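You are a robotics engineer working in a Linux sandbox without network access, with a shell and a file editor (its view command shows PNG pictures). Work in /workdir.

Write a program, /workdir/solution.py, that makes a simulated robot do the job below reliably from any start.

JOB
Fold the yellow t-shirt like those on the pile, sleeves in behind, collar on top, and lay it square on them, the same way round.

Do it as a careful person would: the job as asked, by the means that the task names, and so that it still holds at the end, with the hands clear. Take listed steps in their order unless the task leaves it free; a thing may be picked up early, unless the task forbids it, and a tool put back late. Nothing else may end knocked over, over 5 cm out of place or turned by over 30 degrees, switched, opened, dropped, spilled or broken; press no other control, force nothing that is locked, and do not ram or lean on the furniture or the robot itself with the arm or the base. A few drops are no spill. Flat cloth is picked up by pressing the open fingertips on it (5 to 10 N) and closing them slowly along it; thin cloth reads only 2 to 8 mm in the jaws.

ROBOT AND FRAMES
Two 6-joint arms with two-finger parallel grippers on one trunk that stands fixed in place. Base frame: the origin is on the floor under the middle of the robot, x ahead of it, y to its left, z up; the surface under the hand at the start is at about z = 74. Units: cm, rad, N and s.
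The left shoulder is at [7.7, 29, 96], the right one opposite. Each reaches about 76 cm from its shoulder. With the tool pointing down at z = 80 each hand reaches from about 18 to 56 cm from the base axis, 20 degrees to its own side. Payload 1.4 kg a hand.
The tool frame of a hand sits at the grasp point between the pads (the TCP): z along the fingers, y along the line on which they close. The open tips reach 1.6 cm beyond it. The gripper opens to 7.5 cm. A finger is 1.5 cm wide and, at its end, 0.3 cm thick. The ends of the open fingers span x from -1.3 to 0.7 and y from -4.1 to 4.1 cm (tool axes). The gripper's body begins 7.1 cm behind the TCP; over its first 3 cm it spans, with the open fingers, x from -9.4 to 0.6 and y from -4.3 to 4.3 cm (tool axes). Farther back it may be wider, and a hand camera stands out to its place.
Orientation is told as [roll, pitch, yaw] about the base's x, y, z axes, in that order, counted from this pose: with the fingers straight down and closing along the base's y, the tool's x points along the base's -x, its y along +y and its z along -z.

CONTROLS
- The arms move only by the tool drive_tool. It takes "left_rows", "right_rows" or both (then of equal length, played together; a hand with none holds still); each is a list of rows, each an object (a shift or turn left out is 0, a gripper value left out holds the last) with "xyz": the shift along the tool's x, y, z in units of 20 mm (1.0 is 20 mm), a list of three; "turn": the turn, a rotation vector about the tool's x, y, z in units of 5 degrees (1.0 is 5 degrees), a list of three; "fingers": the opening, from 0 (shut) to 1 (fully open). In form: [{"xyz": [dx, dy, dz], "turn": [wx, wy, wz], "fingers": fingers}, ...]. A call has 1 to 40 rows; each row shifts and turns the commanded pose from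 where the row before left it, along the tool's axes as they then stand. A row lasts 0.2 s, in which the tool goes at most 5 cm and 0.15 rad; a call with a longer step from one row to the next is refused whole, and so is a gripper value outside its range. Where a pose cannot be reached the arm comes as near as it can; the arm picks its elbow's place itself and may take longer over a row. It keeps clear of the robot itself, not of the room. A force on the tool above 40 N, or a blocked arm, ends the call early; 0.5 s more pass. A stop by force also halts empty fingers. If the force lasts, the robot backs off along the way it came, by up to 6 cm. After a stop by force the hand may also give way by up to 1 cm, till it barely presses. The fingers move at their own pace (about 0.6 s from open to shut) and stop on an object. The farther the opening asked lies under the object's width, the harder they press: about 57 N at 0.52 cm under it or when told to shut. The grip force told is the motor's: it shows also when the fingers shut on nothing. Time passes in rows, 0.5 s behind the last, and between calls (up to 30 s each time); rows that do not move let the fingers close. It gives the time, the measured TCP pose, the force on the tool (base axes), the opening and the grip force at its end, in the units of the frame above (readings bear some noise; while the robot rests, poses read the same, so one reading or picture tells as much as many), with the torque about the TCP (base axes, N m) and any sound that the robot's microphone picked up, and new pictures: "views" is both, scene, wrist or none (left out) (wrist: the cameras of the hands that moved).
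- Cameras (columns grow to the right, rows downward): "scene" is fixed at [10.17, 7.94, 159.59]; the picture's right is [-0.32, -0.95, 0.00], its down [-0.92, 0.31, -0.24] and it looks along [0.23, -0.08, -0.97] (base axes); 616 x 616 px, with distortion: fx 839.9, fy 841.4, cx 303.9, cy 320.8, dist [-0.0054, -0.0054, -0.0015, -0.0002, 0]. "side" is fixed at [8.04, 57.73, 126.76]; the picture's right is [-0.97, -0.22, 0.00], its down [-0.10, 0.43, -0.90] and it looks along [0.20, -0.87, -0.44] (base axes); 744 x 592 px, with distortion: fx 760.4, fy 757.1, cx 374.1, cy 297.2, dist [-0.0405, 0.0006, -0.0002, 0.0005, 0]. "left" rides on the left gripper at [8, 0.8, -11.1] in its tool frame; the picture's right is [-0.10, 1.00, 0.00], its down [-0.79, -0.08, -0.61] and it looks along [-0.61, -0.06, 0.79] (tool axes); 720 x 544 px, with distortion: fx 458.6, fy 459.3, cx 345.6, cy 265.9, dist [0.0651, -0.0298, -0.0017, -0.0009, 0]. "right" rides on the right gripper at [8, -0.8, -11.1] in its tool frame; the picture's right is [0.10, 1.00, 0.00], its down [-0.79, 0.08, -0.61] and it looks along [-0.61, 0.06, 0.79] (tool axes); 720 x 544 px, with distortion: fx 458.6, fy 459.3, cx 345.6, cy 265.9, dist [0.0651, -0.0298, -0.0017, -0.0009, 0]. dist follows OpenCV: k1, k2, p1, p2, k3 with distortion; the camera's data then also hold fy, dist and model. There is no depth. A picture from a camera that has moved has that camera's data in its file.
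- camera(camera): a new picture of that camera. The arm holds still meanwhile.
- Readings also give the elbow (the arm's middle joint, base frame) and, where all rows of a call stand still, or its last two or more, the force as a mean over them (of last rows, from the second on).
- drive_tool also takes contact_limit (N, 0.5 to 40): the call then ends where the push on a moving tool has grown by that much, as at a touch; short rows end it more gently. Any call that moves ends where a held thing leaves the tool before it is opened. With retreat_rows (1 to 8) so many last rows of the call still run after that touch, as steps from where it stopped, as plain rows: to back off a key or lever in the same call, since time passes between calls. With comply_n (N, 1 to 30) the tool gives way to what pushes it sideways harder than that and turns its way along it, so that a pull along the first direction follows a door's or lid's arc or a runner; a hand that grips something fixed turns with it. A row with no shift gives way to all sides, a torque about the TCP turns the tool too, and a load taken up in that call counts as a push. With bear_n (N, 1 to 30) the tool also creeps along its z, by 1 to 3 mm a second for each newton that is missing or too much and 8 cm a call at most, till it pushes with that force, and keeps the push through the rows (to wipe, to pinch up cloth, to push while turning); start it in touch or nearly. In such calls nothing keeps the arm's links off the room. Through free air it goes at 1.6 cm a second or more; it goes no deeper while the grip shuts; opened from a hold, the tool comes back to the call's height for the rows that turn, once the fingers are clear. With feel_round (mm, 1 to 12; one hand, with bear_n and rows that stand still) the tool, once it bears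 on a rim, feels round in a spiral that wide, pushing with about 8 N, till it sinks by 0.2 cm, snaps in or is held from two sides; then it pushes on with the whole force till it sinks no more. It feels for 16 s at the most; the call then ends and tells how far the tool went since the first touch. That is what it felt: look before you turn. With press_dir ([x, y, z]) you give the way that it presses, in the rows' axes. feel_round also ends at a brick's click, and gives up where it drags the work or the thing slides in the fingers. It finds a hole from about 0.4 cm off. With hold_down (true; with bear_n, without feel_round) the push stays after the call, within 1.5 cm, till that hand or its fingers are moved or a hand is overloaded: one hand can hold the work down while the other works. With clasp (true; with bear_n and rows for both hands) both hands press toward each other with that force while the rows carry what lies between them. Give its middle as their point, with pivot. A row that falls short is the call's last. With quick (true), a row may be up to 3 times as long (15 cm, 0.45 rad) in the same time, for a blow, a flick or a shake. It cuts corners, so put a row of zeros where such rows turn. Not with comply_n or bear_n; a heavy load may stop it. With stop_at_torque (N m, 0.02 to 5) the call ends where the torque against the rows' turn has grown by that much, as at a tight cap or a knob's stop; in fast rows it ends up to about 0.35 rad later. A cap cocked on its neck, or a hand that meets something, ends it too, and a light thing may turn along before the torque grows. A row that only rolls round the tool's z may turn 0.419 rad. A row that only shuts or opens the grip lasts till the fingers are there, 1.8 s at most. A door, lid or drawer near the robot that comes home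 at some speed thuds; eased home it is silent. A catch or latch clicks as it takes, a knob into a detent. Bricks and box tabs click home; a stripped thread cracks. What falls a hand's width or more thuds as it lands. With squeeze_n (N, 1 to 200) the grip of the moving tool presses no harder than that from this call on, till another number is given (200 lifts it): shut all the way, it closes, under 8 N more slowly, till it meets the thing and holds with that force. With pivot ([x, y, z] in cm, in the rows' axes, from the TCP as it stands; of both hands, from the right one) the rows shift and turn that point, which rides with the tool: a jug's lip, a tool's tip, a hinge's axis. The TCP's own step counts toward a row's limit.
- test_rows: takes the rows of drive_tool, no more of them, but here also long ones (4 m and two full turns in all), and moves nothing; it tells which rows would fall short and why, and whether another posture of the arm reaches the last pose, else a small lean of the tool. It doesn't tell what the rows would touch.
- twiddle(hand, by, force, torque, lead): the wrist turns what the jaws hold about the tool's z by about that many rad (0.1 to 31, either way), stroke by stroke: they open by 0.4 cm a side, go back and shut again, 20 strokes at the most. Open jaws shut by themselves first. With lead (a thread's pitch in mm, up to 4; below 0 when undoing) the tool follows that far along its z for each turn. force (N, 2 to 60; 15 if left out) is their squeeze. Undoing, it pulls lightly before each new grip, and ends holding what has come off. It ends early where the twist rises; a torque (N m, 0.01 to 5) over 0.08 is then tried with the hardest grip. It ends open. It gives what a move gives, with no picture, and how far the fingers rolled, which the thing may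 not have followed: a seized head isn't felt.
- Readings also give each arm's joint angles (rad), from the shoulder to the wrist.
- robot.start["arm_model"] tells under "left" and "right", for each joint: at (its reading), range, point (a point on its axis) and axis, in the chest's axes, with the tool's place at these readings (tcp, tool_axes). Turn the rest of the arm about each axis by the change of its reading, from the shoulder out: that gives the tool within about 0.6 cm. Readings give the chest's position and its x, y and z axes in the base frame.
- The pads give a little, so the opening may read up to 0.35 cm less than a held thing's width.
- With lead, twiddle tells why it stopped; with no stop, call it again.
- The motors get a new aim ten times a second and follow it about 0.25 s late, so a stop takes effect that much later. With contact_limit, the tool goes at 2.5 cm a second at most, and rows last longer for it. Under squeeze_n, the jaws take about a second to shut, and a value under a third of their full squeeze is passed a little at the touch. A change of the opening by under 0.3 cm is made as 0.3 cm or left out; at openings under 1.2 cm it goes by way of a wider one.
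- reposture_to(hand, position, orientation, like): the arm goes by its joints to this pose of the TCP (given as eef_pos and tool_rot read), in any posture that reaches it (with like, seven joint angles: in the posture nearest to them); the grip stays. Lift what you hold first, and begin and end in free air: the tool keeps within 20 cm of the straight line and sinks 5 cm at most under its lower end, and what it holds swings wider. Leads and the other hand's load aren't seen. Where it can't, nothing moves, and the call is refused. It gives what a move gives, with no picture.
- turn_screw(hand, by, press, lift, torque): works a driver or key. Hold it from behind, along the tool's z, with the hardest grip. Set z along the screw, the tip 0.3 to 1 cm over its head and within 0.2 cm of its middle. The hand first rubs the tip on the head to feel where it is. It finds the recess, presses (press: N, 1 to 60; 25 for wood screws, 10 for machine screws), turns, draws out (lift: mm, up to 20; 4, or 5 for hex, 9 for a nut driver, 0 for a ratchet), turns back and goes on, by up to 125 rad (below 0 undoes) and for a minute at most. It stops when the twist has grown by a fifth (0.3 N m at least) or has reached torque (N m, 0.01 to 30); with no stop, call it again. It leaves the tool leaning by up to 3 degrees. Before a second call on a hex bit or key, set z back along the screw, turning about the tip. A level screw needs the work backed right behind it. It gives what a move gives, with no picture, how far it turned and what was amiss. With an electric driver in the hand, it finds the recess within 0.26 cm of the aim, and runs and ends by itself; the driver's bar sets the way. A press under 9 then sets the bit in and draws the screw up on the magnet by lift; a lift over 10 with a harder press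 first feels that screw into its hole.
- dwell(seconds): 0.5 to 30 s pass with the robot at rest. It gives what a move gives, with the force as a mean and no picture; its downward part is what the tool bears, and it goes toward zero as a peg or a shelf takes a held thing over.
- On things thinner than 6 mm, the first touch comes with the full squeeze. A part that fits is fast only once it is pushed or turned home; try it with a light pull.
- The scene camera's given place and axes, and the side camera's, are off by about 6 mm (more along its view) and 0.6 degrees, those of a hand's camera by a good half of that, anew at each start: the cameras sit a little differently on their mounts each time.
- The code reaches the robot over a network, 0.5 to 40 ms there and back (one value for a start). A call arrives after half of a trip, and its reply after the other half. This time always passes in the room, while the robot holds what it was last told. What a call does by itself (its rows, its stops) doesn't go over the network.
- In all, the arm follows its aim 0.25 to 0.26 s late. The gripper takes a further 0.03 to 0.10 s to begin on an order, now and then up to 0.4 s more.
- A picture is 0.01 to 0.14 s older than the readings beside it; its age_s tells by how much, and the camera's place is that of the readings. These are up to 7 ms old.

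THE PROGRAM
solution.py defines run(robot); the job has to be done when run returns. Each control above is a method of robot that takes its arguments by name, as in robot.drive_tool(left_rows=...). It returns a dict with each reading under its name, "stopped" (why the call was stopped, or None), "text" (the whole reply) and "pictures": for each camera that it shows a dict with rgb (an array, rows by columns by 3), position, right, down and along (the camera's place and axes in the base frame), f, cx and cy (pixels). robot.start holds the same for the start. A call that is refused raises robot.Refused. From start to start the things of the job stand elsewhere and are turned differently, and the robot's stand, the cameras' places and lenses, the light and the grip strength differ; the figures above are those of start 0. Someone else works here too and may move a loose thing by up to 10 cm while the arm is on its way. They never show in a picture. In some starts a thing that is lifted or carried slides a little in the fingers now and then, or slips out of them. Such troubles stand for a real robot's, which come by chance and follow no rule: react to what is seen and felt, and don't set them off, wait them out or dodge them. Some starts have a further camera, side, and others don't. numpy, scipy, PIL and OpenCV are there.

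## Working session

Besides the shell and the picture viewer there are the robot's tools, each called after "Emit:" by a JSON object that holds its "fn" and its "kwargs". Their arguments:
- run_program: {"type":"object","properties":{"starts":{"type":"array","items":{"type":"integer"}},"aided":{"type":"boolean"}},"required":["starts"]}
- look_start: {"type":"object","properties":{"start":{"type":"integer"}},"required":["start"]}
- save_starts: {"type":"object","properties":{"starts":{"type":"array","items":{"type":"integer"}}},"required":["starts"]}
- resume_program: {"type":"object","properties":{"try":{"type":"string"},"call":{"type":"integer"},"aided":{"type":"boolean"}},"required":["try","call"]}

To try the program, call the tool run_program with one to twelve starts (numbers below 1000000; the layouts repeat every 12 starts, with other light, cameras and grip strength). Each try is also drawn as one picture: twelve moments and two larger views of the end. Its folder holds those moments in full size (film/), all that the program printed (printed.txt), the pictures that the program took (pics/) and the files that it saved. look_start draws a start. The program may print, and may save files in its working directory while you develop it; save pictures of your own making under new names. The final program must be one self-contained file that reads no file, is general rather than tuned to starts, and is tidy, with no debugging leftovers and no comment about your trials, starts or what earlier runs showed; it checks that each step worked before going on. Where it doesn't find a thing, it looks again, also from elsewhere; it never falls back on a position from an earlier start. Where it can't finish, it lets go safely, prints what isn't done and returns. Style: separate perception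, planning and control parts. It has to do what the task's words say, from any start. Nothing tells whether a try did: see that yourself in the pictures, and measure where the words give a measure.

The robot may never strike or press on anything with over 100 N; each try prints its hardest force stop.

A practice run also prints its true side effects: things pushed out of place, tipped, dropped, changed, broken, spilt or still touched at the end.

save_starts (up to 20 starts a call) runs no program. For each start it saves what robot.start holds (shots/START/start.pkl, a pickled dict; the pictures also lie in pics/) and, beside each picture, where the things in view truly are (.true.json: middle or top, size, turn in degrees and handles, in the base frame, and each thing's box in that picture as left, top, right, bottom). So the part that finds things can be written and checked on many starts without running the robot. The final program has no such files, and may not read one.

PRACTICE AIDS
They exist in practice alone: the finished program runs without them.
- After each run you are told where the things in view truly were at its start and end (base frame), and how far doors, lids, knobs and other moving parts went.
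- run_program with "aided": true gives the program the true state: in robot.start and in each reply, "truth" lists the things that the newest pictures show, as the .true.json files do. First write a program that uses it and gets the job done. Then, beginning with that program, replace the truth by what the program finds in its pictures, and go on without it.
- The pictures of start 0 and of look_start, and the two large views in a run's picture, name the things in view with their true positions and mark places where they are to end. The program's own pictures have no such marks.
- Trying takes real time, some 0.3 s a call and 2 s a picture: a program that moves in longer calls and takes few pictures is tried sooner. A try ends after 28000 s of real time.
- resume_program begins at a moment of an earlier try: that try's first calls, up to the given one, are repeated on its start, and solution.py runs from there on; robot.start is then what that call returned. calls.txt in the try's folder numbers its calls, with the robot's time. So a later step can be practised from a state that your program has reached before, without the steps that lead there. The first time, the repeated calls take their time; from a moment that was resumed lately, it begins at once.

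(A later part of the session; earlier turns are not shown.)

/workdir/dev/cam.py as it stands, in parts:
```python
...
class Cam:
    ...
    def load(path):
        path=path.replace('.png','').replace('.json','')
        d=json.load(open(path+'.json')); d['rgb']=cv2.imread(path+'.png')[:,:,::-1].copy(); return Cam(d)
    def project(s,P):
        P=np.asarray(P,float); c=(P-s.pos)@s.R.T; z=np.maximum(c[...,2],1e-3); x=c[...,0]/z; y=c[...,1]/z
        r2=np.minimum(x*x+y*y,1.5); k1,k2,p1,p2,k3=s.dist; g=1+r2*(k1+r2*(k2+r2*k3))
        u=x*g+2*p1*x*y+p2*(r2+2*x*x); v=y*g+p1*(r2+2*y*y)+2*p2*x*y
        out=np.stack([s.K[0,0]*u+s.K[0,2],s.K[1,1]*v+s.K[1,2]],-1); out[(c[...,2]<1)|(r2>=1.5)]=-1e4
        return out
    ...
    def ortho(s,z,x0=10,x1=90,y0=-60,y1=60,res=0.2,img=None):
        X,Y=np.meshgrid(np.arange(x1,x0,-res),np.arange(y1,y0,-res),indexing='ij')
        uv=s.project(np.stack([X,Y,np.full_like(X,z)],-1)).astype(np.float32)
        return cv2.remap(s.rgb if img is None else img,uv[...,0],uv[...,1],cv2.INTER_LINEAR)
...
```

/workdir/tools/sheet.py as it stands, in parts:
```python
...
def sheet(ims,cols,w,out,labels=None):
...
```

```bash
cd /workdir; cat src/d_motion.py src/f_control.py
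```

```text
# ======================================================================================
# Planning: arm motions
# ======================================================================================

@dataclass
class Goal:
    """Where the fingertips are to go. The tool's axes are given, or left to the planner."""
    tip: np.ndarray
    axes: np.ndarray = None
    yaw: float = None        # wished for, where axes is not given
    fingers: float = None


class MotionPlanner:
    """Chooses the tool's orientation along given fingertip paths, clear of joint stops, robot and room."""

    PLINTH = np.array([16.6, 44.0, 88.0])     # front, side and top of the beam that bears the arms
    NODE_SPACING = 6.0
    POSTURES = np.radians(np.array([(yaw, out, across) for yaw in range(-105, 106, 15)
                                    for out in range(-20, 101, 8) for across in (-28, -14, 0, 14, 28)], float))

    def __init__(self, start):
        self.arms = {hand: ArmModel(start, hand) for hand in HANDS}
        self.room = None
        steps = (self.POSTURES[:, None] - self.POSTURES[None]).astype(np.float32)
        self.change = (steps ** 2).sum(-1)

    def violation(self, hand, tip, axes, other_balls=None):
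        """How far (about cm) poses go beyond what is safe; 0 where they are fine."""
        arm, radius = self.arms[hand], ArmModel.BALLS[:, 4]
        joints, spare, balls = arm.solve(tip, axes)
        beyond = np.abs(balls) - self.PLINTH
        beyond[..., 0] = balls[..., 0] - self.PLINTH[0]
        plinth = length(np.maximum(beyond, 0)) + np.minimum(beyond.max(-1), 0) - radius
        hand_balls = balls[..., ArmModel.HAND, :]
        column = np.hypot(arm.distance(hand_balls), np.maximum(hand_balls[..., 2] - 108, 0)) - radius[ArmModel.HAND]
        pole = length(hand_balls[..., :2]) - radius[ArmModel.HAND]
        body = balls[..., ArmModel.BODY, :]
        ground = TABLE_Z if self.room is None else self.room.height(body)
        gaps = [20 * (arm.joint_room(joints) - 0.11), spare - 0.8, plinth.min(-1) - 2.5, column.min(-1) - 10.0,
                pole.min(-1) - 8.0, (body[..., 2] - radius[ArmModel.BODY] - ground).min(-1) - 2.5]
        if other_balls is not None:
            apart = length(balls[..., :, None, :] - other_balls[..., None, :, :]) - radius - radius[:, None]
            gaps.append(apart.min((-1, -2)) - 3.0)
        return sum(np.maximum(-gap, 0) for gap in gaps)

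    def balls(self, hand, tip, axes):
        return self.arms[hand].solve(np.asarray(tip, float), axes)[2]

    def posture_of(self, hand, tip, axes):
        bearing = self.arms[hand].bearing(tip)
        yaw, lean = yaw_and_lean(axes)
        return np.array([wrap(yaw - bearing), lean @ direction(bearing), lean @ left_of(direction(bearing))])

    def axes_of(self, hand, tip, postures):
        bearing = self.arms[hand].bearing(tip)
        out = direction(bearing)
        return tool_axes(bearing + postures[..., 0], postures[..., 1:2] * out + postures[..., 2:3] * left_of(out))

    def orient(self, hand, nodes, other_balls):
        """Axes for each node, by dynamic programming over a grid of postures."""
        options, back, total = [], [], np.zeros(1)
        for i, node in enumerate(nodes):
            if node.axes is None:
                postures = self.POSTURES
                axes = self.axes_of(hand, node.tip, postures)
                cost = postures ** 2 @ [0.05, 0.25, 0.5]
                if node.yaw is not None:
                    cost += 0.8 * wrap(postures[:, 0] + self.arms[hand].bearing(node.tip) - node.yaw) ** 2
                alone = self.violation(hand, node.tip, axes)
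                cost += 5 * alone
                if other_balls is not None:
                    near = alone < alone.min() + 1.0
                    cost[near] += 5 * (self.violation(hand, node.tip, axes[near], other_balls[i]) - alone[near])
                    cost[~near] += 50
            else:
                postures, axes, cost = self.posture_of(hand, node.tip, node.axes)[None], node.axes[None], 0.0
            if options:
                before = options[-1][0]
                change = self.change if len(before) == len(postures) > 1 else \
                    ((postures[:, None] - before[None]) ** 2).sum(-1)
                through = 4 * change + total.astype(np.float32)
                back.append(through.argmin(1))
                total = through.min(1) + cost
            options.append((postures, axes))
        picks = [int(total.argmin())]
        for step in reversed(back):
            picks.append(step[picks[-1]])
        return np.array([axes[pick] for (_, axes), pick in zip(options, reversed(picks))])

    def plan(self, poses, goals):
        """Paths from poses (hand: tip, axes) through goals (hand: list of Goal), both hands in step.

        Returns tips and axes by hand, the node at which each goal is met, and the worst violation."""
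        nodes = {hand: [Goal(*poses[hand])] for hand in goals}
        ends = []
        for leg in zip(*goals.values()):
            count = max(length(goal.tip - nodes[hand][-1].tip) for hand, goal in zip(goals, leg)) / self.NODE_SPACING
            count = max(1, math.ceil(count))
            for hand, goal in zip(goals, leg):
                last = nodes[hand][-1]
                steady = last.axes is not None and goal.axes is not None and np.abs(last.axes - goal.axes).max() < 0.1
                nodes[hand] += [Goal(last.tip + (goal.tip - last.tip) * i / count, goal.axes if steady else None,
                                     goal.yaw) for i in range(1, count)] + [goal]
            ends.append(len(nodes[hand]) - 1)
        count = ends[-1] + 1
        tips = {hand: np.array([node.tip for node in nodes[hand]], float) for hand in goals}
        balls = {hand: np.repeat(self.balls(hand, *poses[hand])[None], count, 0) for hand in HANDS if hand not in goals}
        axes = {}

        def worst(hand):
            return self.violation(hand, tips[hand], axes[hand], balls[OTHER[hand]])[1:].max()

        for hand in list(goals) * len(goals):
            if hand not in axes or worst(hand) > 0:
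                axes[hand] = self.orient(hand, nodes[hand], balls.get(OTHER[hand]))
                balls[hand] = self.balls(hand, tips[hand], axes[hand])
        return tips, axes, ends, max(worst(hand) for hand in goals)


# ======================================================================================
# Control: the arms
# ======================================================================================

class Arms:
    """Drives the two arms by fingertip poses and keeps track of what they were last told."""

    MAX_ROWS = 40
    MAX_TURN = 0.135

    def __init__(self, robot, planner):
        self.robot, self.planner = robot, planner
        self.reading = dict(robot.start)
        self.told = {hand: self.pose(hand) for hand in HANDS}

    def pose(self, hand):
        """Fingertip position and tool axes as read."""
        axes = Rotation.from_euler("xyz", self.reading[hand + "_tool_rot"]).as_matrix() @ FINGERS_DOWN
        return np.array(self.reading[hand + "_eef_pos"]) + TIP * axes[:, 2], axes

    def tip(self, hand):
        return self.pose(hand)[0]

    def opening(self, hand):
        return self.reading[hand + "_gripper_width"]

    def force(self, hand):
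        return np.array(self.reading[hand + "_wrist_force"])

    def rows(self, hand, track):
        tip, axes = self.told[hand]
        rows = []
        for next_tip, next_axes, fingers in track:
            shift = axes.T @ ((next_tip - TIP * next_axes[:, 2]) - (tip - TIP * axes[:, 2]))
            rows.append({"xyz": (shift / 2).tolist(),
                         "turn": (rotation_vector(axes.T @ next_axes) / math.radians(5)).tolist()})
            if fingers is not None:
                rows[-1]["fingers"] = float(fingers)
            tip, axes = next_tip, next_axes
        return rows

    def play(self, tracks, **options):
        """Plays tracks (hand: a tip, axes and fingers for each row). Returns whether a touch ended them."""
        count = len(next(iter(tracks.values())))
        for first in range(0, count, self.MAX_ROWS):
            part = {hand: track[first:first + self.MAX_ROWS] for hand, track in tracks.items()}
            before = dict(self.told)
            reply = self.robot.drive_tool(**{hand + "_rows": self.rows(hand, part[hand]) for hand in part}, **options)
            self.reading.update(reply)
            stopped = reply["stopped"] or ""
            short = [text for key, text in reply.items() if "out of reach" in key]
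            if "contact_limit" in options and "as much as was asked" in stopped:
                for hand in part:
                    (tip, axes), way = before[hand], unit(part[hand][-1][0] - before[hand][0])
                    self.told[hand] = tip + way * (way @ (self.tip(hand) - tip)), axes
                trace(self, reply, part)  # DEV
                return True
            if stopped or short:
                self.told.update({hand: self.pose(hand) for hand in part})
                trace(self, reply, part)  # DEV
                raise Trouble("a move ended early: " + (stopped or short[0]))
            for hand in part:
                self.told[hand] = part[hand][-1][:2]
            trace(self, reply, part)  # DEV
            for hand in part:
                self.correct_drift(hand)
            trace(self, None, part)  # DEV
        return False

    def correct_drift(self, hand):
        """In free air the tool rests near its command; what lies beyond that is an error in our books."""
        if length(self.force(hand)) > 6.0:
            return
        (tip, axes), (told_tip, told_axes) = self.pose(hand), self.told[hand]
        shift, turn = tip - told_tip, rotation_vector(axes @ told_axes.T)
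        self.told[hand] = (told_tip + unit(shift) * max(0.0, length(shift) - 0.7),
                           rotation(unit(turn) * max(0.0, length(turn) - 0.035)) @ told_axes)

    def move(self, goals, speed=4.0, tolerance=2.0, **options):
        """Moves through goals (hand: Goal or list of them) at so many cm a row."""
        goals = {hand: list(way) if isinstance(way, (list, tuple)) else [way] for hand, way in goals.items()}
        tips, axes, ends, violation = self.planner.plan(self.told, goals)
        if violation > 0: log("  violation", round(violation, 2))  # DEV
        if violation > tolerance:
            raise Trouble("no safe way for the arms")
        turns = {hand: rotation_vector(np.swapaxes(axes[hand][:-1], 1, 2) @ axes[hand][1:]) for hand in goals}
        spans = np.max([np.maximum(length(np.diff(tips[hand], axis=0)) / speed, length(turns[hand]) / self.MAX_TURN)
                        for hand in goals], 0)
        clock = np.r_[0, np.cumsum(spans + 1e-6)]
        tracks = {hand: [] for hand in goals}
        for leg, (first, last) in enumerate(zip([0] + ends, ends)):
            moments = np.linspace(clock[first], clock[last], math.ceil(clock[last] - clock[first]) + 1)[1:]
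            for place in np.interp(moments, clock, np.arange(len(clock))):
                node = min(int(place), last - 1)
                part = place - node
                for hand in goals:
                    tracks[hand].append((tips[hand][node] * (1 - part) + tips[hand][node + 1] * part,
                                         axes[hand][node] @ rotation(turns[hand][node] * part),
                                         goals[hand][leg].fingers))
        return self.play(tracks, **options)

    def shift(self, shifts, speed=2.0, fingers=None, **options):
        """Moves hands straight by shifts (hand: vector) without turning them."""
        count = max(1, math.ceil(max(length(np.asarray(shift, float)) for shift in shifts.values()) / speed))
        return self.play({hand: [(self.told[hand][0] + np.asarray(shift) * i / count, self.told[hand][1], fingers)
                                 for i in range(1, count + 1)] for hand, shift in shifts.items()}, **options)

    def picture(self, camera):
        return self.robot.camera(camera=camera)["pictures"][camera]
```

```bash
cd /workdir; cat exp/calib.py dev/devtools.py dev/cam.py tools/build.py tools/last.sh tools/sheet.py
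```

```text
def run(robot):
    pl=MotionPlanner(robot.start); A=Arms(robot,pl); rng=np.random.default_rng(start_no()); c=np.array(truth(A)['centre']); out=[]
    park={h:Goal(np.array([30,SIDE[h]*45,100.]),fingers=1) for h in HANDS}
    A.move(park); out.append(('scene',A.picture('scene'),None))
    for h in HANDS:
        n=0
        while n<16:
            tip=c+np.r_[rng.uniform(-22,22,2),rng.uniform(7,38)]; ax=pl.axes_of(h,tip,np.array([rng.uniform(-1.7,1.7),rng.uniform(-.3,1),rng.uniform(-.6,.6)]))
            if pl.violation(h,tip,ax,pl.balls(OTHER[h],*A.told[OTHER[h]]))>0 or (tip[2]<90 and length(tip[:2]-c[:2])>12): continue
            q=ax.T@(c-tip)+[0,0,TIP]-[8,0,-11.1]; u,v=q[1]/(q@[-.61,0,.79]),(q@[-.79,0,-.61])/(q@[-.61,0,.79])
            if abs(u)>0.4 or not -0.4<v<-0.1 or q@[-.61,0,.79]<0: continue
            try: A.move({h:Goal(tip,ax)},tolerance=0.3)
            except Trouble as e: log(e); continue
            out.append((h,A.picture(h),{k:v for k,v in A.reading.items() if k.startswith(h)})); n+=1
        A.move({h:park[h]})
    pickle.dump((out,A.reading['truth']),open('calib.pkl','wb'))
import json,glob,time,os,pickle,numpy as np
from scipy.spatial.transform import Rotation as _R
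np.set_printoptions(precision=1,suppress=True,linewidth=200)
_log=None; _t=[time.time()]; T0=time.time()
def log(*a):
    global _log
    if _log is None: _log=open('log.txt','a')
    print(*a,file=_log,flush=True)
def truth(arms,name='yellow'):
    for t in arms.reading.get('truth',[]):
        if name in t['name']: return t
def tlog(arms):
    y=truth(arms)
    if y: log('  T',y['own_corners'],y['neck'],y['lies_open'],y['top_z']); return np.array(y['own_corners']),np.array(y['neck'])
NCALL=[0]
def trace(arms,reply,hands):
    H=('left','right')
    with open('cmd.jsonl','a') as f: f.write(json.dumps({'t':arms.reading['time_s'],'p':{h:arms.tip(h).tolist() for h in H},'told':{h:[arms.told[h][0].tolist(),arms.told[h][1].tolist()] for h in H}})+'\n')
    if reply is None: return
    o=f"t={reply['time_s']} ({time.time()-_t[0]:.0f}s)"; _t[0]=time.time()
    for h in hands:
        p,R=arms.pose(h); c,C=arms.told[h]
        o+=f" {h[0]}:{p} e{p-c} {np.degrees(np.linalg.norm(_R.from_matrix(R@C.T).as_rotvec())):.1f}d F{arms.force(h).round(0)} w{arms.opening(h)}"
    ex={k[:30]:str(v)[:100] for k,v in reply.items() if k not in arms.robot.start and k not in('pictures','truth','text') and not any(w in k for w in('allow','mean','stop'))}
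    log(o.replace('  ',' '),(reply['stopped'] or '')[:80].replace('the force on the tool changed by as much as','touch'),ex or '')
def resume(arms):
    H=('left','right'); found=None
    if arms.reading['time_s']>0:
        for f in sorted(glob.glob('/workdir/runs/*/cmd.jsonl')):
            for l in open(f):
                e=json.loads(l)
                if 'told' in e and abs(e['t']-arms.reading['time_s'])<8 and all(np.abs(np.array(e['p'][h])-arms.tip(h)).max()<0.15 for h in H):
                    arms.told={h:(np.array(e['told'][h][0]),np.array(e['told'][h][1])) for h in H}; found=f
        log('resumed',found)
def start_of(robot):
    return robot.start if 'arm_model' in robot.start else pickle.load(open('/workdir/shots/0/start.pkl','rb'))
def start_no(): return int(os.getcwd().split('start')[-1].split('_')[0])
import numpy as np, cv2, json
class Cam:
    def __init__(s,pic):
        s.rgb=np.asarray(pic['rgb']); s.pos=np.array(pic['position'],float)
        s.R=np.array([pic['right'],pic['down'],pic['along']],float)
        s.K=np.array([[pic['f'],0,pic['cx']],[0,pic.get('fy',pic['f']),pic['cy']],[0,0,1.0]])
        s.dist=np.array(pic.get('dist',np.zeros(5)),float)
    @staticmethod
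    def load(path):
        path=path.replace('.png','').replace('.json','')
        d=json.load(open(path+'.json')); d['rgb']=cv2.imread(path+'.png')[:,:,::-1].copy(); return Cam(d)
    def project(s,P):
        P=np.asarray(P,float); c=(P-s.pos)@s.R.T; z=np.maximum(c[...,2],1e-3); x=c[...,0]/z; y=c[...,1]/z
        r2=np.minimum(x*x+y*y,1.5); k1,k2,p1,p2,k3=s.dist; g=1+r2*(k1+r2*(k2+r2*k3))
        u=x*g+2*p1*x*y+p2*(r2+2*x*x); v=y*g+p1*(r2+2*y*y)+2*p2*x*y
        out=np.stack([s.K[0,0]*u+s.K[0,2],s.K[1,1]*v+s.K[1,2]],-1); out[(c[...,2]<1)|(r2>=1.5)]=-1e4
        return out
    def rays(s,uv):
        uv=np.asarray(uv,float); n=cv2.undistortPoints(uv.reshape(-1,1,2),s.K,s.dist).reshape(-1,2)
        return (np.c_[n,np.ones(len(n))]@s.R).reshape(uv.shape[:-1]+(3,))
    def onplane(s,uv,z):
        d=s.rays(uv); return s.pos+d*((z-s.pos[2])/d[...,2:3])
    def ortho(s,z,x0=10,x1=90,y0=-60,y1=60,res=0.2,img=None):
        X,Y=np.meshgrid(np.arange(x1,x0,-res),np.arange(y1,y0,-res),indexing='ij')
        uv=s.project(np.stack([X,Y,np.full_like(X,z)],-1)).astype(np.float32)
        return cv2.remap(s.rgb if img is None else img,uv[...,0],uv[...,1],cv2.INTER_LINEAR)
def triangulate(cams,uvs):
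    A=np.zeros((3,3));b=np.zeros(3)
    for c,uv in zip(cams,uvs):
        d=c.rays(uv); d/=np.linalg.norm(d); M=np.eye(3)-np.outer(d,d); A+=M; b+=M@c.pos
    return np.linalg.solve(A,b)
"""build.py dev [exp.py] | final"""
import sys,glob,re
src=''.join(open(f).read() for f in sorted(glob.glob('/workdir/src/*.py')))
if sys.argv[1]=='final':
    src=''.join(l for l in src.splitlines(True) if not l.rstrip().endswith('# DEV'))
    open('/workdir/solution.py','w').write(src)
else:
    src="import sys; sys.path.insert(0,'/workdir/dev')\nfrom devtools import *\n"+src
    open('/workdir/dev/lib.py','w').write(src)
    if len(sys.argv)>2: src+='\n\n'+open(sys.argv[2]).read()
    if sys.argv[1]=='dev': open('/workdir/solution.py','w').write(src)
#!/bin/bash
# usage: last.sh cols width pattern
cd /workdir; R=$(ls -d runs/* | tail -1); date +%T; echo $R; cut -c1-${4:-230} $R/log.txt; tail -1 $R/calls.txt
python3 tools/sheet.py v/a.jpg ${1:-4} ${2:-400} $(ls $R/pics/*.png | grep -E "${3:-.}")
import sys,cv2,numpy as np
def sheet(ims,cols,w,out,labels=None):
    T=[]
    for i,im in enumerate(ims):
        if isinstance(im,str):
            lab=im; im=cv2.imread(im)
        h=int(round(im.shape[0]*w/im.shape[1]))
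        im=cv2.resize(im,(w,h),interpolation=cv2.INTER_AREA)
        if labels: cv2.putText(im,str(labels[i]),(4,16),0,0.5,(255,255,255),1,cv2.LINE_AA)
        T.append(im)
    H=max(t.shape[0] for t in T)
    rows=(len(T)+cols-1)//cols
    S=np.zeros((rows*H,cols*w,3),np.uint8)
    for i,t in enumerate(T):
        S[(i//cols)*H:(i//cols)*H+t.shape[0],(i%cols)*w:(i%cols+1)*w]=t
    cv2.imwrite(out,S)
if __name__=='__main__':
    out,cols,w=sys.argv[1],int(sys.argv[2]),int(sys.argv[3])
    f=sys.argv[4:]
    sheet(f,cols,w,out,[x.replace('/pics','').replace('.png','')[-24:] for x in f])
```

```bash
cd /workdir; python3 - <<'E'
import pickle,sys,cv2,numpy as np
sys.path.insert(0,'tools'); from sheet import sheet
out,tr=pickle.load(open('runs/015_start0/calib.pkl','rb'))
print(len(out)); print({k:v for k,v in out[1][1].items() if k!='rgb'}); print(out[1][2]); print(tr)
sheet([np.asarray(o[1]['rgb'])[:,:,::-1].copy() for o in out[:18]],6,300,'v/a.jpg',list(range(18)))
E
```

```text
33
{'position': array([ 34.37,  19.74, 111.58]), 'right': array([ 0.9861, -0.1293,  0.1045]), 'down': array([-0.1661, -0.798 ,  0.5793]), 'along': array([ 0.0086, -0.5886, -0.8084]), 'f': 458.6, 'cx': 345.6, 'cy': 265.9, 'fy': 459.3, 'dist': array([ 0.0651, -0.0298, -0.0017, -0.0009,  0.    ]), 'model': 'radial', 'age_s': 0.041}
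{'left_eef_pos': [34.57, 12.11, 100.27], 'left_tool_rot': [0.108, 0.024, -1.597], 'left_wrist_force': [-2.2, 1.9, -0.4], 'left_ft_torque': [-0.04, 0.0, -0.01], 'left_gripper_width': 7.5, 'left_grasp_force': 0.0, 'left_joint angles': [0.705, 0.284, 0.0, 1.419, 1.37, 1.656, -0.897], 'left_elbow': [13.2, 23.91, 121.29], "left joints allow a turn about the tool's z of": [1.047, -3.142]}
[{'name': 'yellow t-shirt', 'centre': [37.7, 0.4, 76.2], 'corners': [[25.7, 1.1, 75.0], [42.0, -7.7, 77.3], [48.2, 3.2, 74.9], [31.7, 9.4, 75.3]], 'top_z': 80.1, 'own_corners': [[34.4, -6.0, 75.7], [33.4, -3.0, 74.1], [39.1, -2.1, 74.1], [28.6, 7.7, 74.1]], 'lies_open': 0.23, 'neck': [40.2, 3.3, 74.4]}, {'name': 'folded red t-shirt', 'centre': [37.9, -35.3, 79.1], 'size': [18.0, 19.9, 2.0], 'yaw': -109.0, 'tilt': 0, 'foot_top_z': [78.1, 80.1]}, {'name': 'folded white t-shirt', 'centre': [37.4, -36.0, 77.0], 'size': [18.0, 19.9, 2.0], 'yaw': -108.0, 'tilt': 0, 'foot_top_z': [75.8, 78.3]}, {'name': 'folded blue t-shirt', 'centre': [38.0, -35.6, 75.0], 'size': [18.0, 19.9, 2.0], 'yaw': -110.0, 'tilt': 0, 'foot_top_z': [73.7, 76.2]}, {'name': 'clothes basket', 'centre': [63.8, -46.5, 78.2], 'size': [30.0, 23.0, 8.5], 'yaw': -90.0, 'tilt': 0, 'foot_top_z': [74.0, 82.5]}]
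```

View /workdir/v/a.jpg

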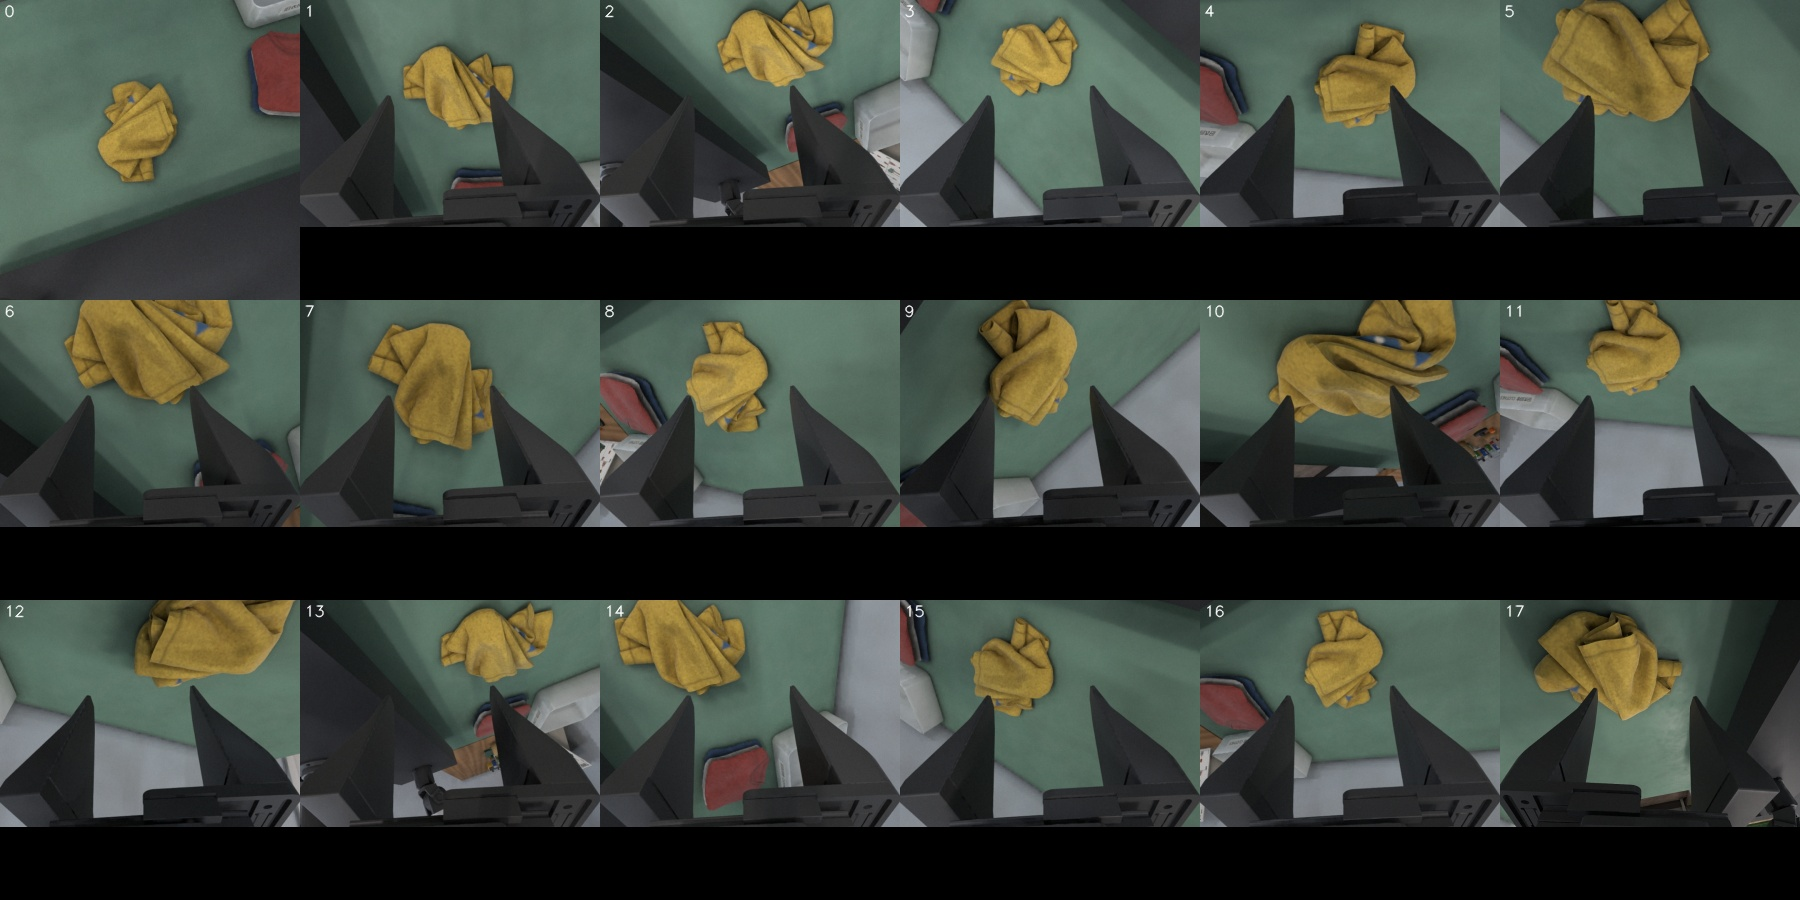

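```bash
cd /workdir; cat > dev/match.py <<'E'
import pickle,sys,cv2,numpy as np,time
sys.path.insert(0,'/workdir/dev')
from cam import *
def feats(c,name,ctr,res=0.06):
    im=c.rgb; g=cv2.cvtColor(im,cv2.COLOR_RGB2GRAY).astype(np.float32)
    hsv=cv2.cvtColor(im,cv2.COLOR_RGB2HSV); ok=(hsv[...,1]>50)&(hsv[...,2]>40)
    x0,x1,y0,y1=ctr[0]-22,ctr[0]+22,ctr[1]-22,ctr[1]+22
    o=c.ortho(76,x0,x1,y0,y1,res,np.log(g+10)); m=c.ortho(76,x0,x1,y0,y1,res,ok.astype(np.uint8))
    o=cv2.GaussianBlur(o,(0,0),1.0); hp=o-cv2.GaussianBlur(o,(0,0),14)
    o8=np.clip(128+128*np.tanh(hp*8),0,255).astype(np.uint8)
    m=cv2.erode(m,np.ones((7,7),np.uint8))
    kp,de=cv2.SIFT_create(2500,contrastThreshold=0.02).detectAndCompute(o8,m)
    p=np.array([k.pt for k in kp]); P=np.c_[x1-p[:,1]*res,y1-p[:,0]*res,np.full(len(p),76)]
    return c.project(P),de,P,np.array([k.angle for k in kp]),o8
if __name__=='__main__':
  for st in (0,1,3):
    out,tr=pickle.load(open(f'/workdir/runs/015_start{st}/calib.pkl','rb'))
    C=[Cam(o[1]) for o in out]; t=time.time()
    F=[feats(c,o[0],tr[0]['centre']) for c,o in zip(C,out)]
    if st==0:
        sys.path.insert(0,'/workdir/tools'); from sheet import sheet
        sheet([cv2.cvtColor(f[4],cv2.COLOR_GRAY2BGR) for f in F[:8]],4,450,'/workdir/v/a.jpg')
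    M={}; bf=cv2.BFMatcher()
    for i in range(len(C)):
        for j in range(i):
            m=[a for a,b in bf.knnMatch(F[i][1],F[j][1],k=2) if a.distance<0.8*b.distance]
            a=np.array([x.queryIdx for x in m],int); b=np.array([x.trainIdx for x in m],int)
            if len(a)<10: continue
            k=(np.linalg.norm(F[i][2][a]-F[j][2][b],axis=1)<12)&(np.abs((F[i][3][a]-F[j][3][b]+180)%360-180)<30); a,b=a[k],b[k]
            if len(a)<10: continue
            n=lambda c,uv:cv2.undistortPoints(uv.reshape(-1,1,2),c.K,c.dist).reshape(-1,2)
            E,inl=cv2.findEssentialMat(n(C[i],F[i][0][a]),n(C[j],F[j][0][b]),np.eye(3),cv2.RANSAC,0.999,1.2/500)
            if inl is None or inl.sum()<12: continue
            inl=inl.ravel()>0; M[i,j]=(F[i][0][a[inl]],F[j][0][b[inl]])
    print(st,time.time()-t,len(M),[sum(len(v[0]) for k,v in M.items() if i in k) for i in range(len(C))])
    pickle.dump(M,open(f'/workdir/runs/015_start{st}/match.pkl','wb'))
E
python3 dev/match.py
```

```text
0 25.577856302261353 307 [1071, 624, 540, 1160, 703, 632, 750, 1188, 717, 455, 38, 271, 808, 365, 935, 581, 1044, 912, 1554, 587, 420, 888, 853, 1259, 928, 512, 287, 1445, 728, 1027, 800, 1072, 968]
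1 24.625778198242188 365 [886, 789, 1415, 568, 709, 119, 495, 347, 1017, 723, 473, 1315, 967, 831, 1201, 781, 1210, 813, 1713, 1612, 726, 621, 1582, 555, 1160, 461, 1053, 1579, 1110, 1905, 1724, 1190, 1276]
3 19.8528048992157 308 [596, 1218, 1144, 1466, 1046, 1338, 1332, 967, 960, 418, 243, 850, 1091, 1120, 644, 1168, 833, 312, 386, 1029, 992, 15, 162, 352, 646, 629, 706, 309, 754, 298, 819, 415, 308]
```

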